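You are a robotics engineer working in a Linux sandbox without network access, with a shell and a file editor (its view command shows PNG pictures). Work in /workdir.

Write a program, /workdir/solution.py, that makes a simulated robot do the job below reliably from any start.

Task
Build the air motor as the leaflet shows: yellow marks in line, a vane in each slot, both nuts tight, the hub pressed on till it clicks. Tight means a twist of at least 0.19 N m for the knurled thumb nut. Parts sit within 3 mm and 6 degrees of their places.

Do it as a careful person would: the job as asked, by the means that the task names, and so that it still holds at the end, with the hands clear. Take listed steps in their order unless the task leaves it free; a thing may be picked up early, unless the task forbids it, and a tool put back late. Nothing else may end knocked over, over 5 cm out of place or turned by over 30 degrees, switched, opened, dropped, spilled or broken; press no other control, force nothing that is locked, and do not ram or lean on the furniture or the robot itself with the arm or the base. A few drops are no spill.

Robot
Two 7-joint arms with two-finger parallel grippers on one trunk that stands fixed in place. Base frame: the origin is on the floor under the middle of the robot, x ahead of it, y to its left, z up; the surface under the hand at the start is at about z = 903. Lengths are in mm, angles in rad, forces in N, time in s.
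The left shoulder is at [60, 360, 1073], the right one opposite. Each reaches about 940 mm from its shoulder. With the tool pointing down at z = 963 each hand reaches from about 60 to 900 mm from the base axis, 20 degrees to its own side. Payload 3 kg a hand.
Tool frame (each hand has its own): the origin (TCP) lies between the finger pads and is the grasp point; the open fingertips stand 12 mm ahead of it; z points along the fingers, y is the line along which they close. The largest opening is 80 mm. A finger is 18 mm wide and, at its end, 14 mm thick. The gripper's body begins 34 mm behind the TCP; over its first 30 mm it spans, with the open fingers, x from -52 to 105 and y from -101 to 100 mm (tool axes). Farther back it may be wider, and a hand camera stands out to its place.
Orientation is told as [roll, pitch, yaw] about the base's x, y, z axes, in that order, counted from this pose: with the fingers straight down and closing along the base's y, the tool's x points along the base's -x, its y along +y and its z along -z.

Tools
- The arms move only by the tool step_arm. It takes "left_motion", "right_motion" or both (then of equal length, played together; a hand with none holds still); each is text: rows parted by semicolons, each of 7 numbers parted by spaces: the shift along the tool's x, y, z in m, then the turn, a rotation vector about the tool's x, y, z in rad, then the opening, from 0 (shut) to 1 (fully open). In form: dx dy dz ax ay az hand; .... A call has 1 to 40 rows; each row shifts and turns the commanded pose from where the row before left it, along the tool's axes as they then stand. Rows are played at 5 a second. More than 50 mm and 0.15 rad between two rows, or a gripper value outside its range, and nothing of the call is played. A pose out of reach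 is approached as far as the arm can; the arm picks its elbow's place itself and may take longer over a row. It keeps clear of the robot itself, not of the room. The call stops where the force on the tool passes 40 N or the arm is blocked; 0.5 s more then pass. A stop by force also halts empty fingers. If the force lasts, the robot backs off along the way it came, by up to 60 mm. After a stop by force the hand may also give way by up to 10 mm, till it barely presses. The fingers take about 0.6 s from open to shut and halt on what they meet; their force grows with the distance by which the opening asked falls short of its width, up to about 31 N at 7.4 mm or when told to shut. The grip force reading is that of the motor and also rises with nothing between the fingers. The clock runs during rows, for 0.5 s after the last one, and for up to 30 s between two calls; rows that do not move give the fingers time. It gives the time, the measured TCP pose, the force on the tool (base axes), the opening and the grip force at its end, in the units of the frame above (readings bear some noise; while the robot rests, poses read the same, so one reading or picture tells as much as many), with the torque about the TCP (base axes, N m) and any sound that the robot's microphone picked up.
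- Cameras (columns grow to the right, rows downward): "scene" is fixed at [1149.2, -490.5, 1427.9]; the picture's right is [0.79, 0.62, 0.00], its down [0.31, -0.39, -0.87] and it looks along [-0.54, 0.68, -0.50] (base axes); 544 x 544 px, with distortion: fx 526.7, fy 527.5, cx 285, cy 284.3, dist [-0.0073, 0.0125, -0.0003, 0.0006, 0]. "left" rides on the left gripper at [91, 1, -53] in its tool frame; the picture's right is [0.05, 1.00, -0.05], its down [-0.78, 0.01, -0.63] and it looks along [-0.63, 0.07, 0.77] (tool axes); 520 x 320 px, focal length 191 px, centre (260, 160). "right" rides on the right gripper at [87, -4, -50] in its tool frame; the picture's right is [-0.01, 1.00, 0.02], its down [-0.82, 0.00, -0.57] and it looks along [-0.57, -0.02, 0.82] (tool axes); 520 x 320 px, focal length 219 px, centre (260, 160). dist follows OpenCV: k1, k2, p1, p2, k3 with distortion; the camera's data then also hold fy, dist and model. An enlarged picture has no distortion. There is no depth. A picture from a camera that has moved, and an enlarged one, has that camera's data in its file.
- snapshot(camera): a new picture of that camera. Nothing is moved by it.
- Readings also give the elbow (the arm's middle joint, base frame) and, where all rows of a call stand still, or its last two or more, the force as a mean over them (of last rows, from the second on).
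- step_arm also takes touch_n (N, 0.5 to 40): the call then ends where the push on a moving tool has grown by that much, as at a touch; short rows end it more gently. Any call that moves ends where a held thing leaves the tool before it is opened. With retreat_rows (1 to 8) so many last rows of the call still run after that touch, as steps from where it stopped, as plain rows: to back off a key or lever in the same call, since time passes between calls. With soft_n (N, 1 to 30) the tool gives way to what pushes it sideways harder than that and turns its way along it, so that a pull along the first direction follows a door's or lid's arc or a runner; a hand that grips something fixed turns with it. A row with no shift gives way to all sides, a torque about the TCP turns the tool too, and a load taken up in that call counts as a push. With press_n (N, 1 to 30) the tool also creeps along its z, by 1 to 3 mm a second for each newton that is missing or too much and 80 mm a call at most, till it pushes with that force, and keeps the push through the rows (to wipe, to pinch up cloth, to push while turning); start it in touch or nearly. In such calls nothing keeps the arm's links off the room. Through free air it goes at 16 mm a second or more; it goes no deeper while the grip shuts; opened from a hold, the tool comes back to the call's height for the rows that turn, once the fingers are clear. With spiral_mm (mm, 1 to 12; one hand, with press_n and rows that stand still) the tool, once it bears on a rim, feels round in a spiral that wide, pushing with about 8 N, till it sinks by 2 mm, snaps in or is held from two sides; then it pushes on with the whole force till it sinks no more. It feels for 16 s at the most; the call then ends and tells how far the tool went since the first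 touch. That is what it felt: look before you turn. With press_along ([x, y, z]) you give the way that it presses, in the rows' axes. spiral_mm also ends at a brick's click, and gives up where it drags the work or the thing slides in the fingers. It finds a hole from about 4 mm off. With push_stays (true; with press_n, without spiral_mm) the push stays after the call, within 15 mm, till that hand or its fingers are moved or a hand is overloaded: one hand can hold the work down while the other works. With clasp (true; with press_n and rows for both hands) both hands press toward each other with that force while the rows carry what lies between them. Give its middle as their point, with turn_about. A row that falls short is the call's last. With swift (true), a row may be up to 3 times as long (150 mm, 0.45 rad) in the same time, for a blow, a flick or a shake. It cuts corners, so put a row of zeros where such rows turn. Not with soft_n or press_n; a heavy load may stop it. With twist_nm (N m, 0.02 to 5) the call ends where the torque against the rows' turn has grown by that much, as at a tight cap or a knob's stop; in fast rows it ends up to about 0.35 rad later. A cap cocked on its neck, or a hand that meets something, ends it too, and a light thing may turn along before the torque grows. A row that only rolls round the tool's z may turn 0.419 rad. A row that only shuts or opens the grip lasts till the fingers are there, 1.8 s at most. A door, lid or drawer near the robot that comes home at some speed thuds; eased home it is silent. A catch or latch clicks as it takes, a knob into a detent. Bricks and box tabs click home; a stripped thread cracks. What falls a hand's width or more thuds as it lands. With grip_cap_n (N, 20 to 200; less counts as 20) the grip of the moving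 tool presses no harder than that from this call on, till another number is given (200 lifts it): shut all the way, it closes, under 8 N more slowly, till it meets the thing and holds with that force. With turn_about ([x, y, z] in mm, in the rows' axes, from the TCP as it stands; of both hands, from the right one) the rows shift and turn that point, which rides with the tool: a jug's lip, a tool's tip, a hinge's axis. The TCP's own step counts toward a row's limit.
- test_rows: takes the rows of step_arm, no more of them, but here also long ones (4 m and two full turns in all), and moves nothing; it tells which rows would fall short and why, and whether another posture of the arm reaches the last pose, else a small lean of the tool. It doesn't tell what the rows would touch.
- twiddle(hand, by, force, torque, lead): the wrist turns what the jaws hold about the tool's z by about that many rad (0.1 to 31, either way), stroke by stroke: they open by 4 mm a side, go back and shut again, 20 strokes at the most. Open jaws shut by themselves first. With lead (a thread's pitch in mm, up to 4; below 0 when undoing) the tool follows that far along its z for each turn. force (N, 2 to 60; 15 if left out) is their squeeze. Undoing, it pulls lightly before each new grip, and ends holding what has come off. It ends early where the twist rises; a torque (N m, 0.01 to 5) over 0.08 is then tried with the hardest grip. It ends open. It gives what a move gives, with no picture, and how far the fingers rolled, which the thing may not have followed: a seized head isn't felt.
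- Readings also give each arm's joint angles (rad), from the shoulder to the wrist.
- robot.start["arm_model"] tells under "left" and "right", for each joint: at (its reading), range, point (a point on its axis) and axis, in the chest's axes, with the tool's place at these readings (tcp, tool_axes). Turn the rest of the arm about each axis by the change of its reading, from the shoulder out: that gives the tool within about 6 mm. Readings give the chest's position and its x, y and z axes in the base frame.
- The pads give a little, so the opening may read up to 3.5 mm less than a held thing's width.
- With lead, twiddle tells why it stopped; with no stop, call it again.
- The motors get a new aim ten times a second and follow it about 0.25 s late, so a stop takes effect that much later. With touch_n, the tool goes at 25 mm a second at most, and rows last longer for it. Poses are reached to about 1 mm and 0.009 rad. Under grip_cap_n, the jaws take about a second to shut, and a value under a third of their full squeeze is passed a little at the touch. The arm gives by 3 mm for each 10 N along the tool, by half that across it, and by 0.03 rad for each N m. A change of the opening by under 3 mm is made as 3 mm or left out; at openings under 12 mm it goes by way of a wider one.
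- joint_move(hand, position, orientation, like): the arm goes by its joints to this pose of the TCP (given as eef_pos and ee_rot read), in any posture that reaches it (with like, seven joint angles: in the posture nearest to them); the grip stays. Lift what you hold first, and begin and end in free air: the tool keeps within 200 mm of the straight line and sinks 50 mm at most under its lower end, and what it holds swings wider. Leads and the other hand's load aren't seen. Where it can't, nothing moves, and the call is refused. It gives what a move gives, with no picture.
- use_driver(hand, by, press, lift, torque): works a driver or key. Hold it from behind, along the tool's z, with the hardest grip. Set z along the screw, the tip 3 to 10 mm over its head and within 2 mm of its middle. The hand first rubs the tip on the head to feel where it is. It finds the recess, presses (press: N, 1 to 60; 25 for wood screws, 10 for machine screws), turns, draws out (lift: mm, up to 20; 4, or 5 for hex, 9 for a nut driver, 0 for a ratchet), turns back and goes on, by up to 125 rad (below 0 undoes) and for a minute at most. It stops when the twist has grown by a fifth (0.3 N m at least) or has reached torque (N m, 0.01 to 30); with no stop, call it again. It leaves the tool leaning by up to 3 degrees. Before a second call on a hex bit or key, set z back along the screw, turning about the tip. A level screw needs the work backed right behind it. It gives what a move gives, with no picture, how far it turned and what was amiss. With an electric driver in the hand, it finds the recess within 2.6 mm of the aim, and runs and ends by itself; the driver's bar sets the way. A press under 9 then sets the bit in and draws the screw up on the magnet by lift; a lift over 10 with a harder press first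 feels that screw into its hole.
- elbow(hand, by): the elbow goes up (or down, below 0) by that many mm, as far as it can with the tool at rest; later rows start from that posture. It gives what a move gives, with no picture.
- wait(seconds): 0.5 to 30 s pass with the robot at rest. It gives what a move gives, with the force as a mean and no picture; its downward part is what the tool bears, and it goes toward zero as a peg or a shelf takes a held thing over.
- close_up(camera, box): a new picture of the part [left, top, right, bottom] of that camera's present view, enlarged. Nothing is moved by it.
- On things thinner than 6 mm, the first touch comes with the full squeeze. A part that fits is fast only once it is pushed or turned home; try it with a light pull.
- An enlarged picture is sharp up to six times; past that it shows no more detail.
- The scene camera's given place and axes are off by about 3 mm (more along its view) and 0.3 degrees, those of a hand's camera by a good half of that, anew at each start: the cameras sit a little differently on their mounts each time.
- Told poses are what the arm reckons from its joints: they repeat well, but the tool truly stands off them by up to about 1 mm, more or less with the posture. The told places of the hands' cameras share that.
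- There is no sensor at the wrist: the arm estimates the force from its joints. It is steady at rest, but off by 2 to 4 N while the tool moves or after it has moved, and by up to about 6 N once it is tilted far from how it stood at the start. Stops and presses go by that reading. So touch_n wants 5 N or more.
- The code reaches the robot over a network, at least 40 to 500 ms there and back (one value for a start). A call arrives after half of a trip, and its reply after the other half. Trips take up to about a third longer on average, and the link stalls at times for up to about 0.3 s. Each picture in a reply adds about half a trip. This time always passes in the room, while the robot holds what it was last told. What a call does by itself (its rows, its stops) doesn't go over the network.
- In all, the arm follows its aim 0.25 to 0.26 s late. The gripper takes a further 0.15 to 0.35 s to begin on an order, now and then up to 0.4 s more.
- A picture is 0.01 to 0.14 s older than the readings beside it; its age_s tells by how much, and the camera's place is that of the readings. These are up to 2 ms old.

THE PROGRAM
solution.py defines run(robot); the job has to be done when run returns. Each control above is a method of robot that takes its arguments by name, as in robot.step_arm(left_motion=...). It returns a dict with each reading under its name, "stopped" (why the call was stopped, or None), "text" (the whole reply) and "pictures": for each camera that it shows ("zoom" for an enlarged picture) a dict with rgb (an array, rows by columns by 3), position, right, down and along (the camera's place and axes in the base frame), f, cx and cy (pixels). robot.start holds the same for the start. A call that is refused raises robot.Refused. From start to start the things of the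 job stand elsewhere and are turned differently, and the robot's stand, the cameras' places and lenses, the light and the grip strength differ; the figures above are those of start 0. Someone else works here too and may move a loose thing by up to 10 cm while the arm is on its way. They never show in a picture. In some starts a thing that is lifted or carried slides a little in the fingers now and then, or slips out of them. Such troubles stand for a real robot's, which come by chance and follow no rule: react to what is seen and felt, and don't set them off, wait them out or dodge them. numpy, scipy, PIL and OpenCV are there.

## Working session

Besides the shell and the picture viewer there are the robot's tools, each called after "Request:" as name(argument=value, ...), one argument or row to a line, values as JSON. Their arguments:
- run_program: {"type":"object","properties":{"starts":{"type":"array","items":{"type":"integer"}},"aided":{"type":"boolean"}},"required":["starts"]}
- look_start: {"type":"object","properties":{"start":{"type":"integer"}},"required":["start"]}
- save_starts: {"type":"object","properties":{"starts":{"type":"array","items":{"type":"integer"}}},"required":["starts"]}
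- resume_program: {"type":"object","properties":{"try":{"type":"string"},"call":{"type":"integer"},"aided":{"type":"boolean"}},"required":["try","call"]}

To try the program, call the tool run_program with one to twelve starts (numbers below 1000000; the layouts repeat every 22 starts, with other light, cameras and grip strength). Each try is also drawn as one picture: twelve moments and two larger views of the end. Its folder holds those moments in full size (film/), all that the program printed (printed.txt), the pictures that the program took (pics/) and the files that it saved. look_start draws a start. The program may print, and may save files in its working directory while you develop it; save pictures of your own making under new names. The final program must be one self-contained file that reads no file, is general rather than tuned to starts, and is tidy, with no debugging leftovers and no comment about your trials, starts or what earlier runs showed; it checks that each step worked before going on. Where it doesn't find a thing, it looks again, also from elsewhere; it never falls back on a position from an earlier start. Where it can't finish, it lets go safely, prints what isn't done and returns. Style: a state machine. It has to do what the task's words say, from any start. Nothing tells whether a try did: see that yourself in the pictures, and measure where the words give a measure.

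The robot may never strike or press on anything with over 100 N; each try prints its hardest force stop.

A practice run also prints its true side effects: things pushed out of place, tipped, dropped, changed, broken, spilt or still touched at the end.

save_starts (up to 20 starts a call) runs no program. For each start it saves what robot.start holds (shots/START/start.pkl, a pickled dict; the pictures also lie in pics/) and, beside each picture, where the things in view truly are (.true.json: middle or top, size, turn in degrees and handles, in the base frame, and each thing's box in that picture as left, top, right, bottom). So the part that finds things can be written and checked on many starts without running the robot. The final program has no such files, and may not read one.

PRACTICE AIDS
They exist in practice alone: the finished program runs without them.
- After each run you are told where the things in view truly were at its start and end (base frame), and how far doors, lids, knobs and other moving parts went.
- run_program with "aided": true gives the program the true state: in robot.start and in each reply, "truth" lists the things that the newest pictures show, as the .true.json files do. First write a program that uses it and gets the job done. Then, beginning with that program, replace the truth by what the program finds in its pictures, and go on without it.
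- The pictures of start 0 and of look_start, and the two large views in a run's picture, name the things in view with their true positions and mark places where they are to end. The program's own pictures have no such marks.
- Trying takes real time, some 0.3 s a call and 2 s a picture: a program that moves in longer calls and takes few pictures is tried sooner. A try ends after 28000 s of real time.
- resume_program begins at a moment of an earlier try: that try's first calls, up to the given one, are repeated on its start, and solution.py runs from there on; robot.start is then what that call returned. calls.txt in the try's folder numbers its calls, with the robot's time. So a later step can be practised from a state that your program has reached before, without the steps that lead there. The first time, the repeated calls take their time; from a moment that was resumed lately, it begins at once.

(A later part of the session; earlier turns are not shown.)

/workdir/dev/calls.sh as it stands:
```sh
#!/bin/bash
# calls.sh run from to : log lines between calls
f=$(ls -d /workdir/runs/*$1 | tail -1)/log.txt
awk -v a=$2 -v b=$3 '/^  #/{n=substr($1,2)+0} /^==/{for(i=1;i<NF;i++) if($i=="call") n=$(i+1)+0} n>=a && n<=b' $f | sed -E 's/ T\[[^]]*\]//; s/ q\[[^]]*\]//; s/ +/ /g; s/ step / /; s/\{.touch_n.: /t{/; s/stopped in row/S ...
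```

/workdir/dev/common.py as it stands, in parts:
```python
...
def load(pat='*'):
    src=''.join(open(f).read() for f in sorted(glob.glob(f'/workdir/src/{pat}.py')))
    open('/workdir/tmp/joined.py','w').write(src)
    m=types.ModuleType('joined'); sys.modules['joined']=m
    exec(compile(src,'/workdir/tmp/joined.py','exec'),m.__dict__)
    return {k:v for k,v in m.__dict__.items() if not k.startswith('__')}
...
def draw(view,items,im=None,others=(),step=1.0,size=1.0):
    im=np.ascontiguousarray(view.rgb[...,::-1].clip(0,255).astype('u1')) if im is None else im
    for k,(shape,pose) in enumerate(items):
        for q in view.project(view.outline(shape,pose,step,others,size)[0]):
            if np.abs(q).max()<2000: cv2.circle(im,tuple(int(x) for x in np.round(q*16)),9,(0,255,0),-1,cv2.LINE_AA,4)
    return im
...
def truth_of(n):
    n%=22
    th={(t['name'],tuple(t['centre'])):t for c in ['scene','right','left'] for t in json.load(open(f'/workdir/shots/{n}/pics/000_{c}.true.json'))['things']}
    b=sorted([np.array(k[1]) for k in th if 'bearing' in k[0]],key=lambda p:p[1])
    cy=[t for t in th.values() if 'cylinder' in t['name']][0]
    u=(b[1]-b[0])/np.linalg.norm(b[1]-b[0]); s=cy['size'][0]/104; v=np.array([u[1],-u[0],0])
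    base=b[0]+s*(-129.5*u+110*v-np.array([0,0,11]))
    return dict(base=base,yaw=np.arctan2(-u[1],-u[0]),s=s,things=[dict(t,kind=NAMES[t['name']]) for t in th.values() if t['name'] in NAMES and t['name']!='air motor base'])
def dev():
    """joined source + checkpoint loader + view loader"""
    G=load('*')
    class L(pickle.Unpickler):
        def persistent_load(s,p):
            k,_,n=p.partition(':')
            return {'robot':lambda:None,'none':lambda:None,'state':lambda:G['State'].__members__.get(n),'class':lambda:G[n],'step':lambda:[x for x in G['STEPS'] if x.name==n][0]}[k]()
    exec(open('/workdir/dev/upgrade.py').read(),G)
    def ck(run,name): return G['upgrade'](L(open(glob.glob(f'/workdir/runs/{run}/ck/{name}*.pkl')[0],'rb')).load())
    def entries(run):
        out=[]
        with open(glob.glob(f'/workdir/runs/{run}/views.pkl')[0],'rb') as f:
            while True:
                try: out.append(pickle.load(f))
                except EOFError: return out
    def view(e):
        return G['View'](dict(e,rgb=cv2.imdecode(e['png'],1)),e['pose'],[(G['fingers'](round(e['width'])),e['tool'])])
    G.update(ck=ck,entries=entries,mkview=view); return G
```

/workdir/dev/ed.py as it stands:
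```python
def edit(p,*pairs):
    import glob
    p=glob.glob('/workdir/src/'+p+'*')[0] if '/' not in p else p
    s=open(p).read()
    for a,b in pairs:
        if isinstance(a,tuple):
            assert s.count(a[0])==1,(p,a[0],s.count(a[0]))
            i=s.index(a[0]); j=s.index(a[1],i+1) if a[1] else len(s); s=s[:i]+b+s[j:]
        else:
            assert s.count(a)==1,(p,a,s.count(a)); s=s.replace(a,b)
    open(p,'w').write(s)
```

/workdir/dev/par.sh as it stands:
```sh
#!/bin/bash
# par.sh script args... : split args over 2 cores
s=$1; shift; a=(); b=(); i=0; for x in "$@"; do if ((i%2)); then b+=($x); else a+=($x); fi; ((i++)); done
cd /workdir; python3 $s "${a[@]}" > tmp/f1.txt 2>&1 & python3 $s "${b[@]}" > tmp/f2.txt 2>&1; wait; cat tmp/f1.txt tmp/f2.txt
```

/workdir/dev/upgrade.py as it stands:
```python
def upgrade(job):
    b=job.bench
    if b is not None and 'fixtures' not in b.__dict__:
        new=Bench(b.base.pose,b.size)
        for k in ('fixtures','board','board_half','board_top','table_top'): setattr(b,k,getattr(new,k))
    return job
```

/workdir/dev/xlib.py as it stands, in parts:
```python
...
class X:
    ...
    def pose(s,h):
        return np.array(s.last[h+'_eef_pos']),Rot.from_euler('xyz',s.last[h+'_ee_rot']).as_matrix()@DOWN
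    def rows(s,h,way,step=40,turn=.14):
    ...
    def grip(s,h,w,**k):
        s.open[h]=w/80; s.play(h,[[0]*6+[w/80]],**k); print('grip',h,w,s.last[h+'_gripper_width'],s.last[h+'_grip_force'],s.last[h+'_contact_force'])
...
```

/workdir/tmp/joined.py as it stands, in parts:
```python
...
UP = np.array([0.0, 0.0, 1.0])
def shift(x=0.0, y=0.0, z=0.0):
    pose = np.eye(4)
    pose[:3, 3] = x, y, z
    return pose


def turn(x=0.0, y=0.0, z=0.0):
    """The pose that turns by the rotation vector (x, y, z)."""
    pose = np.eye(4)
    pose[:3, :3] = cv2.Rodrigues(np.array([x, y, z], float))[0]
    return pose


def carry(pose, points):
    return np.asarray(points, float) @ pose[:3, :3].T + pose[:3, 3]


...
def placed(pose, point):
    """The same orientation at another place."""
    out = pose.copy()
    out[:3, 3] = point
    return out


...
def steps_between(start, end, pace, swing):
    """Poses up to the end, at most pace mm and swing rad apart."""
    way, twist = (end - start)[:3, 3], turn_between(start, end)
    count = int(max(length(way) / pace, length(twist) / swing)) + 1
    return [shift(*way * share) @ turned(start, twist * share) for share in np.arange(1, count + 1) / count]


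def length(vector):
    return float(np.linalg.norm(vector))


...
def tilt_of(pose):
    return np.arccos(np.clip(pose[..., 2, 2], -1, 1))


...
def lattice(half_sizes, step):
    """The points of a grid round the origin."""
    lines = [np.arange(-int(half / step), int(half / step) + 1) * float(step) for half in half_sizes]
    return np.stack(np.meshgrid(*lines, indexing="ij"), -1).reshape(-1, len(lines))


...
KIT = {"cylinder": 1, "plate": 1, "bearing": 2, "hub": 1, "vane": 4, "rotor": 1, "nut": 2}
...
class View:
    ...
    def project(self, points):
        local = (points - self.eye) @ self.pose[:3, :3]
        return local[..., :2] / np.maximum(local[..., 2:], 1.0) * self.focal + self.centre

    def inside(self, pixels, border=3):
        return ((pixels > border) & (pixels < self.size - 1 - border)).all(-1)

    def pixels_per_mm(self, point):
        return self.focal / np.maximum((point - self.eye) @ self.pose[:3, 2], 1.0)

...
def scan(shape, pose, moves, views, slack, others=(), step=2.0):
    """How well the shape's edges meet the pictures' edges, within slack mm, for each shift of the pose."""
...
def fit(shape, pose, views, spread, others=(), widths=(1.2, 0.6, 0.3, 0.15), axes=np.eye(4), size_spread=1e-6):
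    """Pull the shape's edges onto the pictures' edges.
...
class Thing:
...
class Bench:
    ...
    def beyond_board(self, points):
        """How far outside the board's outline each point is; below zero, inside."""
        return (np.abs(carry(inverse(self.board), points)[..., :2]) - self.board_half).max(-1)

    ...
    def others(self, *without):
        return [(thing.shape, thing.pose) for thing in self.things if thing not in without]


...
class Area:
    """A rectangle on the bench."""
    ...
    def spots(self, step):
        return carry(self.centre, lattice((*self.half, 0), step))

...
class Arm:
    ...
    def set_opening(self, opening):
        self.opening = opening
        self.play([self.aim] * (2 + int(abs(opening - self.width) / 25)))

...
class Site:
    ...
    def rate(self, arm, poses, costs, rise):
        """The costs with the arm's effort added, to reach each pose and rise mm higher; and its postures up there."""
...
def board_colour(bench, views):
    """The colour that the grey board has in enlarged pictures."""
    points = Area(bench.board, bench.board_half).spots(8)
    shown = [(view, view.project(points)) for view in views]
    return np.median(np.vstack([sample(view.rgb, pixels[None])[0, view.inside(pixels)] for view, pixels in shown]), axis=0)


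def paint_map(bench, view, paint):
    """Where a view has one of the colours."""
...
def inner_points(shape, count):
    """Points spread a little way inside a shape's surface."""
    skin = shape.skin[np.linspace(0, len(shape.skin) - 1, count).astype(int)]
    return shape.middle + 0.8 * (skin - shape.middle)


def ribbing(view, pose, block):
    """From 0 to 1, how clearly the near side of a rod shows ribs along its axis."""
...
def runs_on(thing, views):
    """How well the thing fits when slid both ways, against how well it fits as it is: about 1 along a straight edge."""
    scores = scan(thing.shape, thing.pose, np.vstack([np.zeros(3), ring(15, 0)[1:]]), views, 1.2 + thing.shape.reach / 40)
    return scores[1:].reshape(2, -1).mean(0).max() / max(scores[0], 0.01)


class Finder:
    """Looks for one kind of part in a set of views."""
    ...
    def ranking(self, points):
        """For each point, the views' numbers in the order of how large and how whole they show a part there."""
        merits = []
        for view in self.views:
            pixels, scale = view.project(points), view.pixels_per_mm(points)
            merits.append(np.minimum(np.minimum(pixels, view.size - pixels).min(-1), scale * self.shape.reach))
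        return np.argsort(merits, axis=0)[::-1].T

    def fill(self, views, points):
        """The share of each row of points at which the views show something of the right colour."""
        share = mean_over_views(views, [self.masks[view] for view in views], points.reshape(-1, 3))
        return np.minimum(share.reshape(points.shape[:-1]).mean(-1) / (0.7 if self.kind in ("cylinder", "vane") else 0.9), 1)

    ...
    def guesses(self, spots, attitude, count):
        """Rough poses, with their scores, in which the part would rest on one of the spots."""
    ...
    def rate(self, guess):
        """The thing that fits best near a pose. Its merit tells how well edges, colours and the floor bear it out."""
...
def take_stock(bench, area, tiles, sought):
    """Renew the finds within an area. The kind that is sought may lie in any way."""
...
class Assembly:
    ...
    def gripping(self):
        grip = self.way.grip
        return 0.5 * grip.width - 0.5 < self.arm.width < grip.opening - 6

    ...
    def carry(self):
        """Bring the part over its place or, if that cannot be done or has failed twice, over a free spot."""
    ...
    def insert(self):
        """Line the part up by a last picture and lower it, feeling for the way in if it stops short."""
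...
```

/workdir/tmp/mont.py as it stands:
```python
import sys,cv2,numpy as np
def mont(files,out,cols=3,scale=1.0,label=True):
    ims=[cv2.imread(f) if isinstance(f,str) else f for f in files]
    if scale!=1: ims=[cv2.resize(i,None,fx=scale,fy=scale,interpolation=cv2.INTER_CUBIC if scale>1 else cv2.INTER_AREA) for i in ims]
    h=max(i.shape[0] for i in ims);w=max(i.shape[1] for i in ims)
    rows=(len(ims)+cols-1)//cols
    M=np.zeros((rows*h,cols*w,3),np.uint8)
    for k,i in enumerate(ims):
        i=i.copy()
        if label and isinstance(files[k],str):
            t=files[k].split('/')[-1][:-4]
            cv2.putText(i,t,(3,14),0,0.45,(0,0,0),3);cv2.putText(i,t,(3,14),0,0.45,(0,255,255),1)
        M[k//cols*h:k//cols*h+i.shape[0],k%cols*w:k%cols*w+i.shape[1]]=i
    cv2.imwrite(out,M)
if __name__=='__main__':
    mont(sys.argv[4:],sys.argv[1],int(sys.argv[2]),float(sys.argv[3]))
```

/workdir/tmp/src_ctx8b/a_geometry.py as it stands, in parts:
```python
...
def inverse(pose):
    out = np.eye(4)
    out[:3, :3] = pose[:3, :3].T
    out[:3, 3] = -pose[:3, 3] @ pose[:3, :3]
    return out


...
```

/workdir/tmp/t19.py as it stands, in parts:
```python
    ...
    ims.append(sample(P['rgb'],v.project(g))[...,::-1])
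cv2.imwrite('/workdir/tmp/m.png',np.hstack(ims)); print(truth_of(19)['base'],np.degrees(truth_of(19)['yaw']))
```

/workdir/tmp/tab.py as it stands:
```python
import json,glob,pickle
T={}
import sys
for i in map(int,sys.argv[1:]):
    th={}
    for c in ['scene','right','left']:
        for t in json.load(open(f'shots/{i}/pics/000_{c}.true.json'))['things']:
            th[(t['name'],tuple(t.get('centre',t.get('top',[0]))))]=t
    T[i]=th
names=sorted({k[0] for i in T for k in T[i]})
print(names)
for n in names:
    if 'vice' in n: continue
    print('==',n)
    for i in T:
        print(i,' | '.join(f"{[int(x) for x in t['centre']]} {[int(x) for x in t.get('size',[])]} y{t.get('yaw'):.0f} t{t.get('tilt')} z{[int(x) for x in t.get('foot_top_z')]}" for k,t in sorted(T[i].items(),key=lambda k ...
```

```bash
cd /workdir && f(){ dev/calls.sh 037_start$1 $2 $3 330 | grep -P "^== survey|found $4|INSPECT" | grep -v "fit[0-9]* INSPECT" ; }; f 2286 15 80 bearing | cut -c1-280; python3 tmp/tab.py 20 | sed -n 3p; echo; f 2268 15 260 vane | cut -c1-280; python3 tmp/tab.py 2 | grep -A1 "== rotor vane"; echo; f 2277 15 330 vane | cut -c1-280;  python3 tmp/tab.py 11 | grep -A1 "== rotor vane"; cat dev/findtest.py
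```

```text
== survey (lower bearing) call 15
 found bearing 6s 0.82 [634. 167. 923.] t2 | 0.31 [709. 180. 917.] t17 | 0.27 [ 714. -196. 919.] t14 | 0.24 [ 676. -214. 926.] t11 | 0.24 [925. 288. 903.] t9 | 0.23 [918. 285. 910.] t2
 found bearing 1s 0.32 [710. 182. 915.] t11
 found bearing 1s 0.93 [634. 168. 922.] t1
20 [634, 168, 923] [27, 27, 8] y-116 t0 z[919, 927] | [627, 236, 923] [27, 27, 8] y-84 t0 z[919, 927]

== survey (lower bearing) call 15
 found vane 6s 0.53 [597. 45. 939.] t2 | 0.53 [ 581. -262. 937.] t3 | 0.51 [609. 324. 924.] t2 | 0.50 [626. -17. 940.] t1 | 0.42 [777. 149. 934.] t6 | 0.40 [603. 0. 935.] t6
 found vane 1s 0.87 [625. -19. 936.] t0
 found vane 1s 0.93 [597. 41. 935.] t0
 found vane 1s 0.42 [ 580. -262. 924.] t16
 found vane 0s 0.00 [777. 149. 935.] t7
 found vane 1s 0.88 [602. -0. 936.] t0
 found vane 0s 0.00 [610. 326. 925.] t8
 found vane 1s 0.18 [594. -85. 918.] t89
 found vane 1s 0.45 [ 584. -269. 920.] t87
 found vane 1s 0.14 [ 578. -192. 936.] t9
 found vane 1s 0.45 [ 589. -266. 921.] t90
 found vane 1s 0.89 [580. -84. 918.] t90
== rotor vane
2 [601, -85, 935] [12, 4, 37] y85 t0 z[917, 953] | [624, -18, 935] [12, 4, 37] y90 t0 z[917, 953] | [601, 0, 935] [12, 4, 37] y100 t0 z[917, 953] | [596, 42, 935] [12, 4, 37] y103 t0 z[917, 953]

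== survey (lower bearing) call 15
 found vane 3s 0.85 [578. 156. 932.] t0 | 0.69 [611. 80. 933.] t1 | 0.60 [594. 29. 933.] t1 | 0.26 [ 608. -188. 930.] t4 | 0.22 [670. 331. 928.] t8 | 0.21 [691. 335. 930.] t10
 found vane 1s 0.73 [609. 80. 933.] t0
 found vane 1s 0.83 [592. 29. 933.] t1
 found vane 1s 0.92 [576. 157. 932.] t0
 found vane 1s 0.38 [ 597. -189. 932.] t84
 found vane 0s 0.00 [670. 331. 928.] t8
 found vane 0s 0.00 [691. 337. 931.] t16
== survey (vane 4) call 262
 found vane 4s 0.37 [ 600. -209. 915.] t88 | 0.29 [ 598. -195. 934.] t87 | 0.24 [ 610. -189. 956.] t11 | 0.22 [ 614. -207. 908.] t90 | 0.22 [614. -19. 928.] t4 | 0.20 [ 612. -194. 933.] t89
 found vane 1s 0.38 [ 604. -203. 916.] t89
 found vane 1s 0.38 [ 604. -190. 920.] t89
 found vane 1s 0.29 [ 611. -189. 919.] t87
 found vane 1s 0.37 [ 607. -203. 916.] t88
 found vane 1s 0.23 [ 620. -210. 940.] t87
 found vane 1s 0.78 [613. -19. 932.] t0
== rotor vane
11 [612, -19, 932] [12, 4, 39] y105 t0 z[913, 951] | [593, 29, 932] [12, 4, 39] y80 t0 z[913, 951] | [609, 81, 932] [12, 4, 39] y84 t0 z[913, 951] | [577, 157, 932] [12, 4, 39] y94 t0 z[913, 951]
"""redo the first survey and the INSPECT states of earlier runs:  findtest.py START.."""
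from common import *
globals().update(dev()); cv2.setNumThreads(1)
for a in sys.argv[1:]:
    run=sorted(glob.glob(f'/workdir/runs/*_start{a}'))[0].split('/')[-1] if '_' not in a else a
    n=int(run.split('start')[1]); T=truth_of(n); E=entries(run)
    names=sorted((os.path.basename(f)[:-4] for f in glob.glob(f'/workdir/runs/{run}/ck/*')),key=lambda s:int(s.split('_')[0]))
    if not os.environ.get('INSPECT'):
        job=ck(run,[s for s in names if 'survey' in s][0]); b=job.bench
        tiles=[mkview(e) for e in [e for e in E if e['state']=='SURVEY'][:30] if e['f']>300]
        b.grey=board_colour(b,tiles); out=[]; t=time.time(); take_stock(b,job.area,tiles,None)
        for kind in KIT:
            tr=[x for x in T['things'] if x['kind']==kind]; F=sorted([l for l in b.leads if l.kind==kind],key=lambda l:-l.merit)
            d=[min(length(th.middle-x['centre']) for x in tr) for th in F]
            true=[(i,th) for i,th in enumerate(F) if d[i]<7]; false=[th.merit for i,th in enumerate(F) if d[i]>=7]
            out.append(f"{kind[:3]} "+' '.join(f"{th.merit*100:.0f}"+(f"#{i+1}" if i>=len(tr) else '') for i,th in true)+' MISS'*(len(tr)-len(true))+f"/{max(false+[0])*100:.0f}")
        print(n,f'{time.time()-t:.0f}s',' | '.join(out),flush=True)
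    else:
        log=open(f'/workdir/runs/{run}/log.txt').read(); out=[]
        for s in names:
            if 'inspect' not in s: continue
            c=int(s.split('_')[0]); m=re.search(rf'== inspect \(.*?\) call {c} .*\n(?:  .*\n)*?  fit\d+ INSPECT \w+ ([\d.]+)',log)
            if not m: continue
            job=ck(run,s); b=job.bench; kind=job.step.kind
            if kind not in os.environ['INSPECT']: continue
            th=min(b.likeliest(kind),key=lambda lead:(lead.refusals,level_gap(lead.pose,job.area.centre)))
            V=[mkview(e) for e in E if e['n']>c and e['state']=='INSPECT'][:2] if 0 else [mkview(e) for e in [e for e in E if e['n']>c and e['state']=='INSPECT'][:2]]
            f=Finder(b,kind,V,th.middle,th).find(Area(shift(*th.middle),(10,10)),1,True,[th.pose])
            out.append(f"{kind[0]}{float(m.group(1))*100:.0f}>{(f[0].merit if f else 0)*100:.0f}")
        print(n,' '.join(out),flush=True)
```

```bash
cd /workdir && cat > dev/miss.py <<'E'
"""miss.py RUN:kind:x,y ... : rate the true pose in the first survey's tiles and draw it"""
from common import *
globals().update(dev()); cv2.setNumThreads(1)
ims=[]
for a in sys.argv[1:]:
    run,kind,xy=a.split(':'); xy=np.array(eval(xy)); E=entries(run); n=int(run.split('start')[1])
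    job=ck(run,sorted((os.path.basename(f)[:-4] for f in glob.glob(f'/workdir/runs/{run}/ck/*survey*')),key=lambda s:int(s.split('_')[0]))[0]); b=job.bench
    tiles=[mkview(e) for e in [e for e in E if e['state']=='SURVEY'][:30] if e['f']>300]; b.grey=board_colour(b,tiles)
    T=truth_of(n); t=min([t for t in T['things'] if t['kind']==kind],key=lambda t:length(t['centre'][:2]-xy)); S=b.shapes[kind]
    c=np.array(t['centre'])+(b.board_top-T['base'][2])*UP; A=turn(z=np.radians(t['yaw']))@turn(y=np.radians(t['tilt'])); P=placed(A,c-A[:3,:3]@S.middle)
    F=Finder(b,kind,tiles,job.area.centre[:3,3]); th=F.rate(P); V=[tiles[k] for k in F.ranking(c)[:3]]
    inner=carry(th.pose,inner_points(S,100))
    g=F.guesses(Area(shift(*c[:2],b.board_top+7*b.size*(kind=='bearing')),(20,20)).spots(2),np.eye(4),2)
    print(a,'merit',round(th.merit,2),th.middle-c,'fill',F.fill(V,inner),'runs',round(runs_on(th,V),2),'guess',[(round(s,2),carry(p,S.middle).round()) for s,p in g],b.grey)
    for v in V:
        q=v.project(c).astype(int); im=draw(v,[(S,th.pose)],step=2.5); m=(F.masks[v]*255).astype('u1')[...,None].repeat(3,2)
        for x in im,m: ims.append(cv2.resize(cv2.getRectSubPix(x,(110,110),tuple(map(float,q))),None,fx=1.6,fy=1.6))
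mont(ims,'/workdir/tmp/m.png',6)
E
python3 dev/miss.py 037_start2286:bearing:627,236 037_start2277:vane:612,-19 037_start2268:vane:601,0 037_start2268:vane:601,-85
```

```text
037_start2286:bearing:627,236 merit 0.78 [-0.63 -0.92 -0.39] fill 1.0 runs 0.11 guess [(np.float64(0.31), array([629., 240., 923.])), (np.float64(0.29), array([621., 236., 923.]))] [76.39 81.27 78.99]
037_start2277:vane:612,-19 merit 0.19 [ 1.75 -0.34 -6.22] fill 1.0 runs 0.28 guess [(np.float64(0.46), array([614., -19., 933.]))] [81.76 81.67 79.15]
037_start2268:vane:601,0 merit 0.39 [ 1.45  0.15 -0.86] fill 1.0 runs 0.47 guess [(np.float64(0.45), array([601.,   0., 935.])), (np.float64(0.19), array([621., -20., 935.]))] [70.94 67.53 65.24]
037_start2268:vane:601,-85 merit 0.4 [ 0.56 -0.89  0.3 ] fill 1.0 runs 0.62 guess [(np.float64(0.45), array([601., -85., 935.]))] [70.94 67.53 65.24]
```

View /workdir/tmp/m.png

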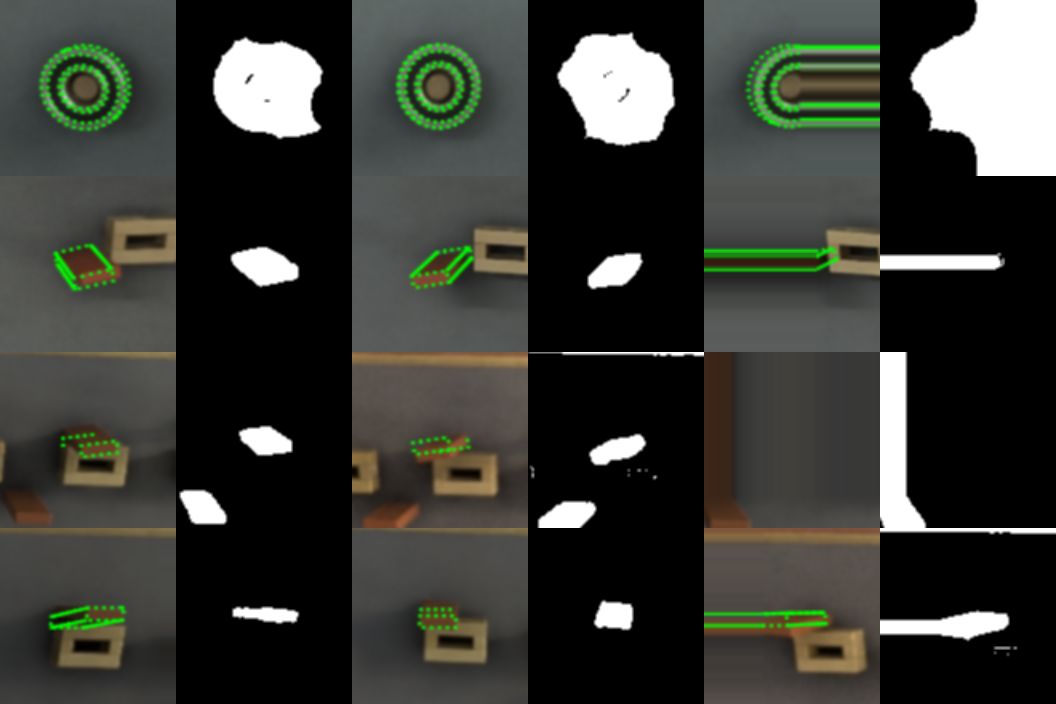

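```bash
cd /workdir && while pgrep -f droptest >/dev/null; do sleep 5; done; cat tmp/drop.txt | cut -c1-150
```

```text
1002 L12 end plate [112  11  28] NONE 3s
1014 L2 end plate [107   8  27] NONE 3s
1016 L4 end plate [141 -52   6] t180:r5>t180:r6>t180:r5>t180:r6>t180:r6>t180:r4>LOOP 41s
1026 L14 end plate [107   1  27] NONE 3s
1034 L0 end plate [96 22 26] NONE 3s
1052 L18 end plate [65 67 28] NONE 3s
1072 L16 nut 1 [ 2 43 23] NONE 13s
1080 L2 end plate [118  -4  27] NONE 3s
1082 L4 end plate [164 -52  28] NONE 4s
1098 L20 vane 4 [13 45 21] NONE 6s
1120 L20 end plate [96 39 27] NONE 3s
1128 L6 end plate [165 -15  27] NONE 3s
1170 L4 end plate [164 -35  28] NONE 4s
1190 L2 end plate [160 -13  27] NONE 3s
1196 L8 end plate [198 -41  28] NONE 4s
1015 L3 vane 4 [  63 -148   -6] NONE 6s
1027 L15 end plate [145 -33  27] NONE 4s
1033 L21 end plate [98  9 27] NONE 3s
1059 L3 end plate [31 36 41] NONE 4s
1091 L13 end plate [115 -15  27] NONE 5s
1109 L9 end plate [149 -44  28] NONE 3s
1125 L3 end plate [95  4 26] NONE 3s
1147 L3 vane 1 [-21 -33  21] NONE 5s
1163 L19 end plate [111  25  27] NONE 3s
1177 L11 end plate [  2 -83  28] NONE 4s
1199 L11 end plate [158 -65   6] t180:r4>t180:r4>t180:r4>t180:r4>t180:r4>t180:r4>LOOP 37s
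```

```bash
cd /workdir && time dev/par.sh dev/findtest.py $(ls runs | grep -E "^03[47]_") | cut -c1-200
```

```text
Still running in the background as job /tmp/bash_jobs.1000/be560fa4c86b (pid 14713).
```

```bash
cat /tmp/bash_jobs.1000/be560fa4c86b/stdout | tee /workdir/tmp/find_base.txt
```

```text
2266 61s cyl 92/14 | pla 82/35 | bea 84 83/33 | hub 69/13 | van 61 58 48#5 46#6/53 | rot 58/48 | nut 47 46/33
2271 59s cyl 51/9 | pla 89/28 | bea 75 62/31 | hub 62/37 | van 76 74 72 70/36 | rot 70/37 | nut 79 54/51
2274 59s cyl 91/13 | pla 89/45 | bea 74 73/27 | hub 70/23 | van 73 59 51 49/25 | rot 73/49 | nut 56 43#4/44
2278 55s cyl 86/3 | pla 89/27 | bea 82 81/32 | hub 53/17 | van 76 71 70 67/15 | rot 75/40 | nut 68 53/42
2281 80s cyl 89/16 | pla 90/37 | bea 79 78/34 | hub 66/36 | van 86 80 77 67/28 | rot 73/35 | nut 66 60/41
2284 63s cyl 81/12 | pla 91/35 | bea 81 73/28 | hub 61/52 | van 81 73 71 70/38 | rot 71/30 | nut 56 55/39
2268 66s cyl 83/16 | pla 89/42 | bea 73 70/34 | hub 60#2/64 | van 53 50 40#6 37#7/53 | rot 59/58 | nut 73 66/50
2270 69s cyl 88/14 | pla 93/26 | bea 78 76/29 | hub 68/46 | van 81 80 79 77/23 | rot 74/37 | nut 59 38#6/48
2276 61s cyl 89/9 | pla 93/30 | bea 71 64/33 | hub 66/10 | van 74 71 59 56/50 | rot 66/20 | nut 73 65/38
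2280 56s cyl 86/12 | pla 86/27 | bea 82 78/32 | hub 67/14 | van 75 73 71 58/53 | rot 69/39 | nut 74 65/41
2285 61s cyl 88/12 | pla 91/30 | bea 85 76/28 | hub 62/15 | van 82 66 66 64/29 | rot 81/37 | nut 73 65/37
2288 56s cyl 91/16 | pla 82/30 | bea 84 82/30 | hub 67/19 | van 59 51 46 33#5/34 | rot 65/54 | nut 56 48/32
2267 63s cyl 89/13 | pla 92/27 | bea 81 67/26 | hub 63/24 | van 81 77 69 61/27 | rot 78/37 | nut 75 67/42
2272 68s cyl 70/11 | pla 93/31 | bea 79 65/30 | hub 64/12 | van 75 70 67 59/40 | rot 72/37 | nut 68 38/36
2275 61s cyl 91/13 | pla 89/31 | bea 80 79/22 | hub 66/32 | van 72 72 62 61/32 | rot 73/37 | nut 69 56/37
2279 68s cyl 88/0 | pla 90/39 | bea 79 74/31 | hub 62/28 | van 78 74 74 70/48 | rot 72/28 | nut 72 62/45
2283 63s cyl 92/6 | pla 91/34 | bea 77 77/34 | hub 64/20 | van 68 67 62 59/42 | rot 70/43 | nut 54 52/51
2287 60s cyl 90/15 | pla 62/28 | bea 83 80/27 | hub 61#2/83 | van 72 69 66 61/29 | rot 73/49 | nut 46 40#3/40
2269 73s cyl 90/13 | pla 89/45 | bea 84 82/30 | hub 49/38 | van 70 68 66 59/44 | rot 77/35 | nut 83 73/37
2273 58s cyl 90/16 | pla 89/46 | bea 72 71/35 | hub 67/52 | van 80 74 73 64/41 | rot 68/48 | nut 59 47/41
2277 54s cyl 88/6 | pla 75/32 | bea 86 79/35 | hub 66/26 | van 85 69 60 20#7/26 | rot 72/36 | nut 66 59/44
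2282 62s cyl 87/10 | pla 84/35 | bea 81 79/30 | hub 55#2/59 | van 78 71 68 65/23 | rot 76/52 | nut 78 76/34
2286 78s cyl 90/11 | pla 89/28 | bea 82 MISS/31 | hub 72/22 | van 80 75 75 63/24 | rot 68/37 | nut 63 59/39
2301 62s cyl 87/7 | pla 87/35 | bea 80 79/32 | hub 69/16 | van 61 53 48 43#5/43 | rot 73/37 | nut 69 62/39
```

```bash
cd /workdir && python3 - <<'E'
import sys; sys.path.insert(0,'dev')
from ed import edit
edit('g_',('''                    scores[filled, k] = edges * fill[fill > 0.65]
''','''                    scores[filled, k] = edges * fill[fill > 0.65] * self.bench.homeliness(middles[filled])
'''))
edit('d_',('''    def floor(self, points):''','''    def homeliness(self, points):
        """How likely a part is to lie at each point, against a place on the board."""
        return np.interp(self.beyond_board(points), (-10, 60), (1, 0.7))

    def floor(self, points):'''))
edit('h_',('''        arm = self.arm
        if self.held is not None and not self.gripping():
''','''        arm = self.arm
        arm.set_opening(arm.opening)
        if self.held is not None and not self.gripping():
'''))
E
cat > dev/feats.py <<'E'
from common import *
globals().update(dev()); cv2.setNumThreads(1)
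for run in sys.argv[1:]:
    n=int(run.split('start')[1]); T=truth_of(n); E=entries(run)
    names=sorted((os.path.basename(f)[:-4] for f in glob.glob(f'/workdir/runs/{run}/ck/*')),key=lambda s:int(s.split('_')[0]))
    job=ck(run,[s for s in names if 'survey' in s][0]); b=job.bench
    tiles=[mkview(e) for e in [e for e in E if e['state']=='SURVEY'][:30] if e['f']>300]
    b.grey=board_colour(b,tiles); take_stock(b,job.area,tiles,None); rows=[]
    for th in b.leads:
        d=min(length(th.middle-x['centre']) for x in T['things'] if x['kind']==th.kind)
        rows.append(dict(kind=th.kind,pose=th.pose,merit=th.merit,d=d,edge=b.beyond_board(th.middle),tilt=tilt_of(th.pose)))
    pickle.dump(rows,open(f'/workdir/tmp/feats_{n}.pkl','wb'))
E
timeout 570 dev/par.sh dev/feats.py 034_start2266 034_start2274 037_start2268 037_start2270 037_start2288 034_start2287 037_start2277 037_start2282 037_start2286 037_start2301 034_start2283 034_start2272; ls tmp/feats*|wc -l
```

```text
12
```

```bash
cd /workdir && cat > dev/feats2.py <<'E'
from common import *
globals().update(dev()); cv2.setNumThreads(1)
def spill(F,th,V):
    out=[]
    for v in V:
        hull=cv2.convexHull(v.project(th.skin).astype(np.int32)); m=np.zeros(v.rgb.shape[:2],np.uint8); cv2.fillConvexPoly(m,hull,1)
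        d=cv2.distanceTransform(1-m,cv2.DIST_L2,5)/v.pixels_per_mm(th.middle); r=(d>2)&(d<6)
        if r.any(): out.append(paint_map(F.bench,v,th.kind)[r].mean())
    return np.mean(out)
for f in sorted(glob.glob('/workdir/tmp/feats_*.pkl')):
    n=int(f[-8:-4]); run=os.path.basename(glob.glob(f'/workdir/runs/03[47]_start{n}')[0]); rows=pickle.load(open(f,'rb')); E=entries(run)
    names=sorted((os.path.basename(f)[:-4] for f in glob.glob(f'/workdir/runs/{run}/ck/*')),key=lambda s:int(s.split('_')[0]))
    job=ck(run,[s for s in names if 'survey' in s][0]); b=job.bench
    tiles=[mkview(e) for e in [e for e in E if e['state']=='SURVEY'][:30] if e['f']>300]; b.grey=board_colour(b,tiles); out=[]
    for kind in KIT:
        R=[r for r in rows if r['kind']==kind]; tr=[r for r in R if r['d']<7]; low=min([r['merit'] for r in tr]+[1])
        bad=[r for r in R if r['d']>=7 and r['merit']>0.85*low]
        if len(tr)<KIT[kind]: out.append(kind+' MISS')
        if not bad: continue
        F=Finder(b,kind,tiles,job.area.centre[:3,3]); o=[]
        for r in sorted(tr,key=lambda r:r['merit'])[:1]+bad[:3]:
            th=Thing(kind,b.shapes[kind],r['pose']); V=[tiles[k] for k in F.ranking(th.middle)[:3]]
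            o.append(f"{'T' if r['d']<7 else 'f'}{r['merit']*100:.0f} e{r['edge']:.0f} t{np.degrees(r['tilt']):.0f} r{runs_on(th,V):.2f} s{spill(F,th,V):.2f}")
        out.append(kind+': '+', '.join(o))
    print(n,'\n     '.join(out))
E
python3 dev/feats2.py
```

```text
2266 vane: T46 e-28 t5 r0.63 s0.05, f51 e79 t7 r0.71 s1.00
2268 hub: T60 e-14 t88 r0.37 s0.00, f64 e64 t88 r0.82 s0.69
     vane: T37 e-27 t4 r0.59 s0.05, f53 e-5 t3 r0.55 s0.61, f51 e78 t2 r0.42 s0.00, f42 e-22 t6 r0.83 s0.64
     rotor: T59 e67 t90 r0.44 s0.23, f58 e93 t86 r0.58 s0.99, f51 e44 t91 r0.55 s0.29
2270 nut: T38 e23 t86 r0.90 s0.44, f48 e59 t93 r0.79 s0.90, f45 e-38 t100 r0.50 s0.06, f39 e-38 t98 r0.40 s0.05
2272 nut: T38 e21 t85 r0.34 s1.00, f36 e-114 t28 r0.05 s0.00
2274 nut: T43 e24 t88 r0.41 s0.64, f43 e98 t49 r0.87 s0.63, f42 e57 t52 r0.40 s0.00
2277 vane: T20 e-46 t4 r0.28 s0.01, f26 e-19 t4 r0.58 s0.45, f22 e-19 t8 r0.78 s0.08, f21 e-16 t10 r0.83 s0.05
2282 hub: T55 e44 t92 r0.23 s0.00, f59 e-44 t88 r0.97 s0.36
2283 nut: T52 e13 t48 r0.30 s0.88, f51 e59 t90 r0.93 s0.86, f49 e-40 t79 r0.45 s0.06, f49 e8 t48 r0.33 s0.86
2286 
2287 hub: T61 e13 t90 r0.19 s0.72, f83 e21 t86 r0.67 s0.53
     nut: T40 e13 t6 r0.16 s0.72, f40 e6 t2 r0.17 s0.70, f39 e-40 t81 r0.34 s0.03, f37 e-41 t100 r0.35 s0.02
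2288 vane: T33 e-29 t8 r0.57 s0.01, f34 e4 t10 r0.77 s0.39, f33 e115 t18 r0.28 s0.27
2301 vane: T43 e-52 t2 r0.35 s0.00, f43 e-1 t8 r1.02 s0.41
```

```bash
cd /workdir && cat > tmp/t.py <<'E'
import sys; sys.path.insert(0,'/workdir/dev')
from common import *
G=dev(); globals().update(G)
ims=[];c=np.array([595,-85,930.])
for e in entries('037_start2268'):
    if e['n']>256: break
    v=mkview(e); q=v.project(c)
    if v.inside(q,5):
        s=v.pixels_per_mm(c); im=cv2.getRectSubPix(v.rgb[...,::-1].astype('u1'),(int(70*s),)*2,tuple(map(float,q))); im=cv2.resize(im,(130,130)); cv2.putText(im,f"{e['n']} {e['state'][:5]}",(2,12),0,0.4,(0,255,255)); ims.append(im)
mont(ims[-16:],'tmp/m.png',8)
E
python3 tmp/t.py; dev/calls.sh 037_start2268 60 256 120 | grep -P "^ #" | awk -F'p\\[' '{split($2,a," "); if ((a[1]-601)^2+(a[2]+85)^2<130^2) print}' | cut -c1-100
```

```text
 #83 158s l 8r p[ 653.6 -65.6 1046.9] F[ 2.8 -0.5 -0.8] w79.8 g0 
 #99 221s r 23r p[ 619.2 -121.1 968.9] F[-2.1 -1. -0.5] w37.0 g39 
 #101 225s r 9r t{8.0} p[ 620. -120.7 953.7] F[-2.9 0.2 -0.9] w37.0 g40 STOP 9 : touch
 #102 226s r 5r t{8.0} p[ 620. -120.4 953.5] F[-2.2 0.6 1.8] w37.0 g39 STOP 4 : touch
 #103 228s r 2r p[ 619.5 -120. 954.3] F[-2.9 1.6 5. ] w44.2 g0 
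 #104 230s r 8r p[ 619.2 -120.4 997.8] F[-1.4 -0.4 -0.1] w44.2 g0 
 #105 235s r 20r p[ 712.8 -132.4 1050.1] F[-1.3 -0.4 1.4] w80.1 g0 
 #107 240s r 17r p[ 621.7 -46.5 1049.3] F[0.7 0.9 1.3] w80.1 g0 
 #109 248s r 7r p[ 643.8 -122.1 1009.7] F[-0.5 1.7 -0.1] w22.4 g0 
 #111 252s r 14r t{8.0} p[ 644.1 -121.6 974.2] F[-0.5 1.1 1.6] w22.4 g0 
 #112 253s r 2r p[ 644. -121.7 974.1] F[-1. 0.4 1.5] w11.2 g39 
 #113 255s r 7r p[ 644.1 -121.7 1009.1] F[-0.9 1.4 -4.1] w11.2 g39 
 #146 344s l 7r p[ 642.7 -48.7 1084.1] F[2.2 0.3 0.1] w79.8 g0 
 #152 358s l 19r p[ 564.2 -67.9 1039. ] F[2.2 0.5 0.4] w79.8 g0 
 #155 376s r 30r p[623.5 -15.4 992.2] F[-1.3 2.7 1.4] w15.1 g0 
 #157 380s r 15r t{8.0} p[623.1 -15.6 957.4] F[0.3 0.5 2.6] w15.1 g0 
 #158 382s r 2r p[623.1 -15.6 957.8] F[0.7 1.2 3.4] w2.5 g39 
 #159 384s r 7r p[622.7 -16. 992.4] F[-0.3 0.2 0.7] w2.5 g39 
 #170 410s r 9r p[ 701.6 -94.4 1076.5] F[1.4 0.8 1.2] w80.1 g0 
 #197 476s r 9r p[ 701.2 -99.8 1077.1] F[-1. 1.7 0.9] w79.8 g0 
 #199 480s r 10r p[ 567.9 -183.7 1035. ] F[-0.4 1.1 1.9] w79.8 g0 
 #210 515s l 20r p[ 540.3 -49.9 1033.7] F[ 2.1 -1.5 -0.8] w79.8 g0 
 #219 549s r 33r p[601. 2.8 991.3] F[-0.8 0. 0.2] w14.8 g0 
 #221 553s r 14r t{8.0} p[600.4 2.8 957.6] F[-0.2 0.8 2.8] w14.8 g0 
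 #222 554s r 2r p[600.4 2.8 957.6] F[-0.1 0.7 2.9] w2.8 g39 
 #223 556s r 7r p[600.6 1.8 992.5] F[-1.4 0.3 -0.4] w2.8 g39 
 #234 584s r 10r p[ 701.8 -98.5 1077.2] F[-1.5 0.1 1.2] w79.8 g0 
 #240 599s r 22r p[ 569.4 -12.7 1032.3] F[-1.4 1.4 0.7] w79.8 g0 
 #242 605s r 25r p[ 679.1 -72.1 1032.3] F[-1.1 0.2 2.3] w79.8 g0 
 #246 615s r 18r p[ 547.9 -189.8 1034.4] F[0.5 0. 1.5] w79.8 g0 
 #248 619s r 7r p[ 521.1 -138.2 1034.9] F[-0.4 0.6 0.6] w79.8 g0 
 #250 623s r 16r p[ 633. -149.6 1034.5] F[-0.9 -0.3 0.8] w79.8 g0 
 #254 632s r 16r p[ 568.4 -191.9 1032. ] F[-0.2 1.8 1. ] w79.8 g0 
 #256 636s r 10r p[ 523.5 -18.5 1021.8] F[-0.8 0. 1.6] w79.8 g0 
```

View /workdir/tmp/m.png

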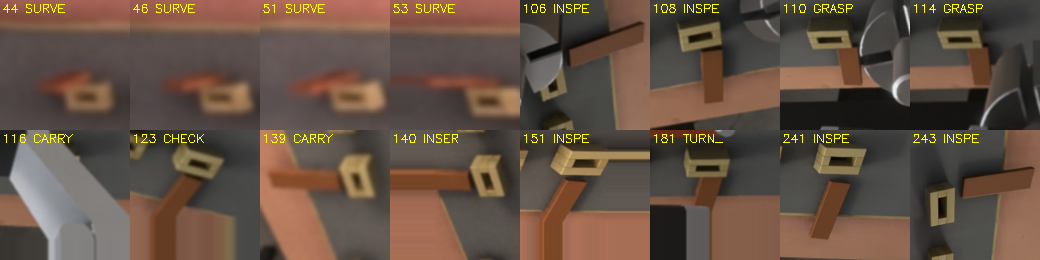

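```bash
cd /workdir && python3 - <<'E'
import sys; sys.path.insert(0,'dev')
from ed import edit
edit('g_',('''        elif kind == "vane":
            thing.merit *= np.clip(2 - 1.6 * runs_on(thing, views), 0.4, 1)
        elif kind == "nut":
            thing.merit *= 1 + np.sin(tilt) * (np.mean([ribbing(view, thing.pose, shape.blocks[0]) for view in views[:2]]) - 0.25)
''','''        elif kind == "nut":
            thing.merit *= 1 + np.sin(tilt) * (np.mean([ribbing(view, thing.pose, shape.blocks[0]) for view in views[:2]]) - 0.25)
        if kind == "vane" or kind != "nut" and np.sin(tilt) > 0.8:
            thing.merit *= np.clip(2 - 1.6 * runs_on(thing, views), 0.4, 1)
'''),
('''            thing.merit *= 0.6 ** sum(dud.kind == kind and length(dud.middle - thing.middle) < 8 for dud in bench.duds)
''','''            disproofs = sum(dud.kind == kind and length(dud.middle - thing.middle) < 8 for dud in bench.duds)
            thing.merit *= 0.6 ** disproofs * bench.homeliness(thing.middle)
'''))
edit('d_',('(-10, 60), (1, 0.7)','(-20, 20, 100), (1, 0.8, 0.65)'))
E
dev/calls.sh 037_start2277 115 130 200; python3 tmp/mont.py tmp/m.png 3 0.8 $(dev/calls.sh 037_start2277 115 123 200 | grep -o "fit[0-9]*" | sed 's/fit//; s#.*#runs/037_start2277/fits/&.jpg#' | sed -n '2p;3p;5p')
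```

```text
== plan (cylinder) call 115
 plan 0.7s left cost 7.34 grip 3.64 at[-1.04 0. 34.32] z[ 0.26 0. -0.97] pick 2.33 z[ 0.15 0.29 -0.95] x[-0.88 -0.4 -0.26]
 plan 0.4s left cost 0.45 grip 0.20 at[-0. 0. 43.07] z[ 0. 0. -1.] pick 0.05 z[ 0. -0. -1.] x[-0.07 1. -0. ]
 plan 1.0s left cost 3.98 grip 2.65 at[-35.57 2.52 33.42] z[-0. -0.13 -0.99] pick 1.11 z[ 0.09 -0.12 -0.99] x[ 0.17 -0.98 0.13]
 plan 0.3s None
 plan 0.3s None
 plan 0.3s None
== grasp (cylinder) call 115
 #116 274s l 11r p[669.5 301.3 982.4] F[ 0.1 -0.6 -0.9] w80.0 g0 
 fit026 grasp ['cylinder'] sup 0.92 d[-0.09 0.26 0.48] r[ 0.21 -0.15 -0.14] at[670.21 302.8 933.07] tilt 0.2
 #118 278s l 14r t{8.0} p[669.3 301.4 947. ] F[-0.1 0.6 0.4] w80.0 g0 
 left grasp -0.8
 #119 280s l 5r p[669.4 299.9 951.4] F[-2.9 -1.4 4.5] w57.5 g33 
 #120 282s l 7r p[669.7 301.9 982.5] F[ 0.6 -0.2 -5.6] w56.3 g30 
 fit027 measure_held ['cylinder'] sup 0.35 d[0.57 0.05 0.62] r[1.49 0.56 0.19] at[668.45 303.7 970.99] tilt 12.9
 fit028 measure_held ['cylinder'] sup 0.19 d[ 1. -0.3 1.21] r[-1.3 0.36 -0.18] at[669.86 304.46 963.65] tilt 4.1
 fit029 measure_held ['cylinder'] sup 0.29 d[-0.44 0.17 0.89] r[-1.84 2.52 -4.19] at[670.56 305.39 965.41] tilt 6.5
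 fit030 measure_held ['cylinder'] sup 0.21 d[-0.67 0.07 -0.31] r[ 0.46 -1.32 -1.09] at[670.39 305.12 967.51] tilt 8.2
 fit031 measure_held ['cylinder'] sup 0.14 d[0.76 0.19 0.36] r[-2.31 0.37 -0.01] at[669.01 304.98 967.4 ] tilt 13.7
 fit032 measure_held ['cylinder'] sup 0.18 d[0.13 0.18 0.56] r[-3.62 0.17 0.01] at[670.69 305.04 963.57] tilt 3.5
Setback in GRASP: the part sits badly between the fingers
== recover (cylinder) call 121
 #122 286s l 6r p[ 669.8 301.8 1017.8] F[-0.3 0.6 -5.5] w56.3 g30 
== carry (cylinder) call 122
 #123 291s l 21r p[ 706. 75.8 1072.1] F[-0.1 -0.9 -3.8] w56.2 g29 
 fit033 measure_held ['cylinder'] sup 0.21 d[-1. -0.35 0.16] r[-4.73 -0.62 -0.57] at[ 710.57 69.9 1050.98] tilt 4.2
 fit034 measure_held ['cylinder'] sup 0.17 d[0.85 0.28 0.88] r[-2.88 0.63 -0.24] at[ 708.6 75.6 1052.41] tilt 2.5
Setback in CARRY: the part sits badly between the fingers
== recover (cylinder) call 124
 #125 293s l 6r p[ 706.2 76.1 1106.7] F[ 0.9 1.1 -3.7] w56.2 g29 
== carry (cylinder) call 125
 #126 296s l 7r p[ 706. 75.8 1080. ] F[ 1.1 0.5 -3.9] w56.2 g29 
 fit035 measure_held ['cylinder'] sup 0.20 d[-0.94 -0.27 0.1 ] r[-4.69 -0.54 -0.74] at[ 710.83 69.88 1058.99] tilt 4.1
 fit036 measure_held ['cylinder'] sup 0.23 d[1.46 0.22 0.52] r[-6.27 -0.27 -0.26] at[ 708.53 76.09 1060.54] tilt 5.7
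Setback in CARRY: the part sits badly between the fingers
== recover (cylinder) call 127
 #128 298s l 6r p[ 706.1 75.8 1115.5] F[ 2. 1.1 -4.2] w56.2 g29 
== carry (cylinder) call 128
 #129 304s l 21r p[664.4 280.8 971.3] F[-0.9 -0.4 -4.9] w56.2 g29 
 fit037 measure_held ['cylinder'] sup 0.19 d[ 0.04 -0.6 -0.1 ] r[2.24 0.15 0.48] at[661.12 277.37 959.5 ] tilt 4.0
 fit038 measure_held ['cylinder'] sup 0.15 d[ 0.98 -0.38 0.08] r[-1.16 0.2 -1.07] at[664.04 282.99 952.64] tilt 0.8
Setback in CARRY: the part sits badly between the fingers
== recover (cylinder) call 130
```

View /workdir/tmp/m.png

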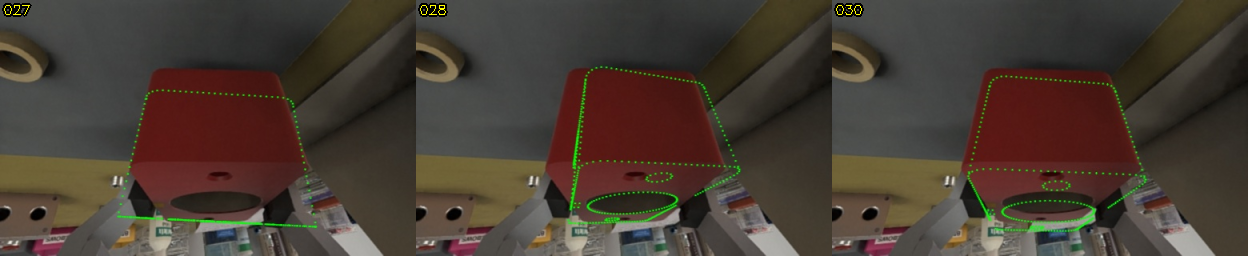

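```bash
cd /workdir && cat > tmp/t.py <<'E'
import sys; sys.path.insert(0,'/workdir/dev')
from common import *
G=dev(); globals().update(G)
run='037_start2277'; E={e['n']:e for e in entries(run)}
for n in (121,124):
    job=ck(run,f'{n}_recover'); v=[mkview(E[n])]; arm=job.arm; th=job.thing; shape=th.shape; others=job.bench.others(th); depth=job.way.grip.depth
    ideal=inverse(job.way.likeness@job.way.grip.pose)
    for guess in steps_between(job.held,ideal,10,0.1)[-2:]:
      print(n,'guess',inverse(ideal)[:3,3], (inverse(ideal)@guess)[:3,3])
      for sw in range(-16,17,4):
        P=arm.pose@shift(z=depth)@turn(y=np.radians(sw))@shift(z=-depth)@guess; M=lattice((6,0,9),1.2); s=scan(shape,P,M@arm.pose[:3,:3].T,v,1.0,others); k=s.argmax()
        f=fit(shape,shift(*(M@arm.pose[:3,:3].T)[k])@P,v,(1.0,0.4,0.5,0.04,0.05,0.02),others,axes=arm.pose)
        print(f'{sw}:{s.max():.2f}{M[k][::2].round()}{f.support:.2f}',end=' ')
      print()
E
python3 tmp/t.py
```

```text
121 guess [-1.04  0.   34.32] [ 0.17 -1.33 -0.8 ]
-16:0.14[5. 2.]0.15 -12:0.15[2. 1.]0.19 -8:0.20[0. 1.]0.23 -4:0.22[0. 5.]0.55 0:0.30[-1.  5.]0.55 4:0.22[ 6. -5.]0.30 8:0.26[ 4. -6.]0.32 12:0.22[6. 4.]0.21 16:0.19[6. 7.]0.40 
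121 guess [-1.04  0.   34.32] [ 0. -0.  0.]
-16:0.15[ 5. -1.]0.21 -12:0.20[4. 1.]0.25 -8:0.25[ 4. -1.]0.34 -4:0.26[4. 0.]0.43 0:0.28[4. 2.]0.84 4:0.23[2. 6.]0.86 8:0.30[-1. -4.]0.35 12:0.27[4. 8.]0.41 16:0.20[-1.  4.]0.20 
124 guess [-1.04  0.   34.32] [ 0.17 -1.33 -0.8 ]
-16:0.10[5. 2.]0.10 -12:0.09[5. 1.]0.12 -8:0.13[1. 1.]0.20 -4:0.16[0. 5.]0.53 0:0.31[-1.  5.]0.53 4:0.19[6. 1.]0.54 8:0.23[-5. -2.]0.44 12:0.20[6. 4.]0.19 16:0.19[5. 8.]0.37 
124 guess [-1.04  0.   34.32] [ 0. -0.  0.]
-16:0.10[ 5. -1.]0.27 -12:0.14[4. 2.]0.19 -8:0.18[4. 0.]0.30 -4:0.21[2. 2.]0.82 0:0.31[4. 2.]0.82 4:0.22[2. 6.]0.84 8:0.26[-1. -4.]0.43 12:0.23[4. 8.]0.38 16:0.18[0. 4.]0.19 
```

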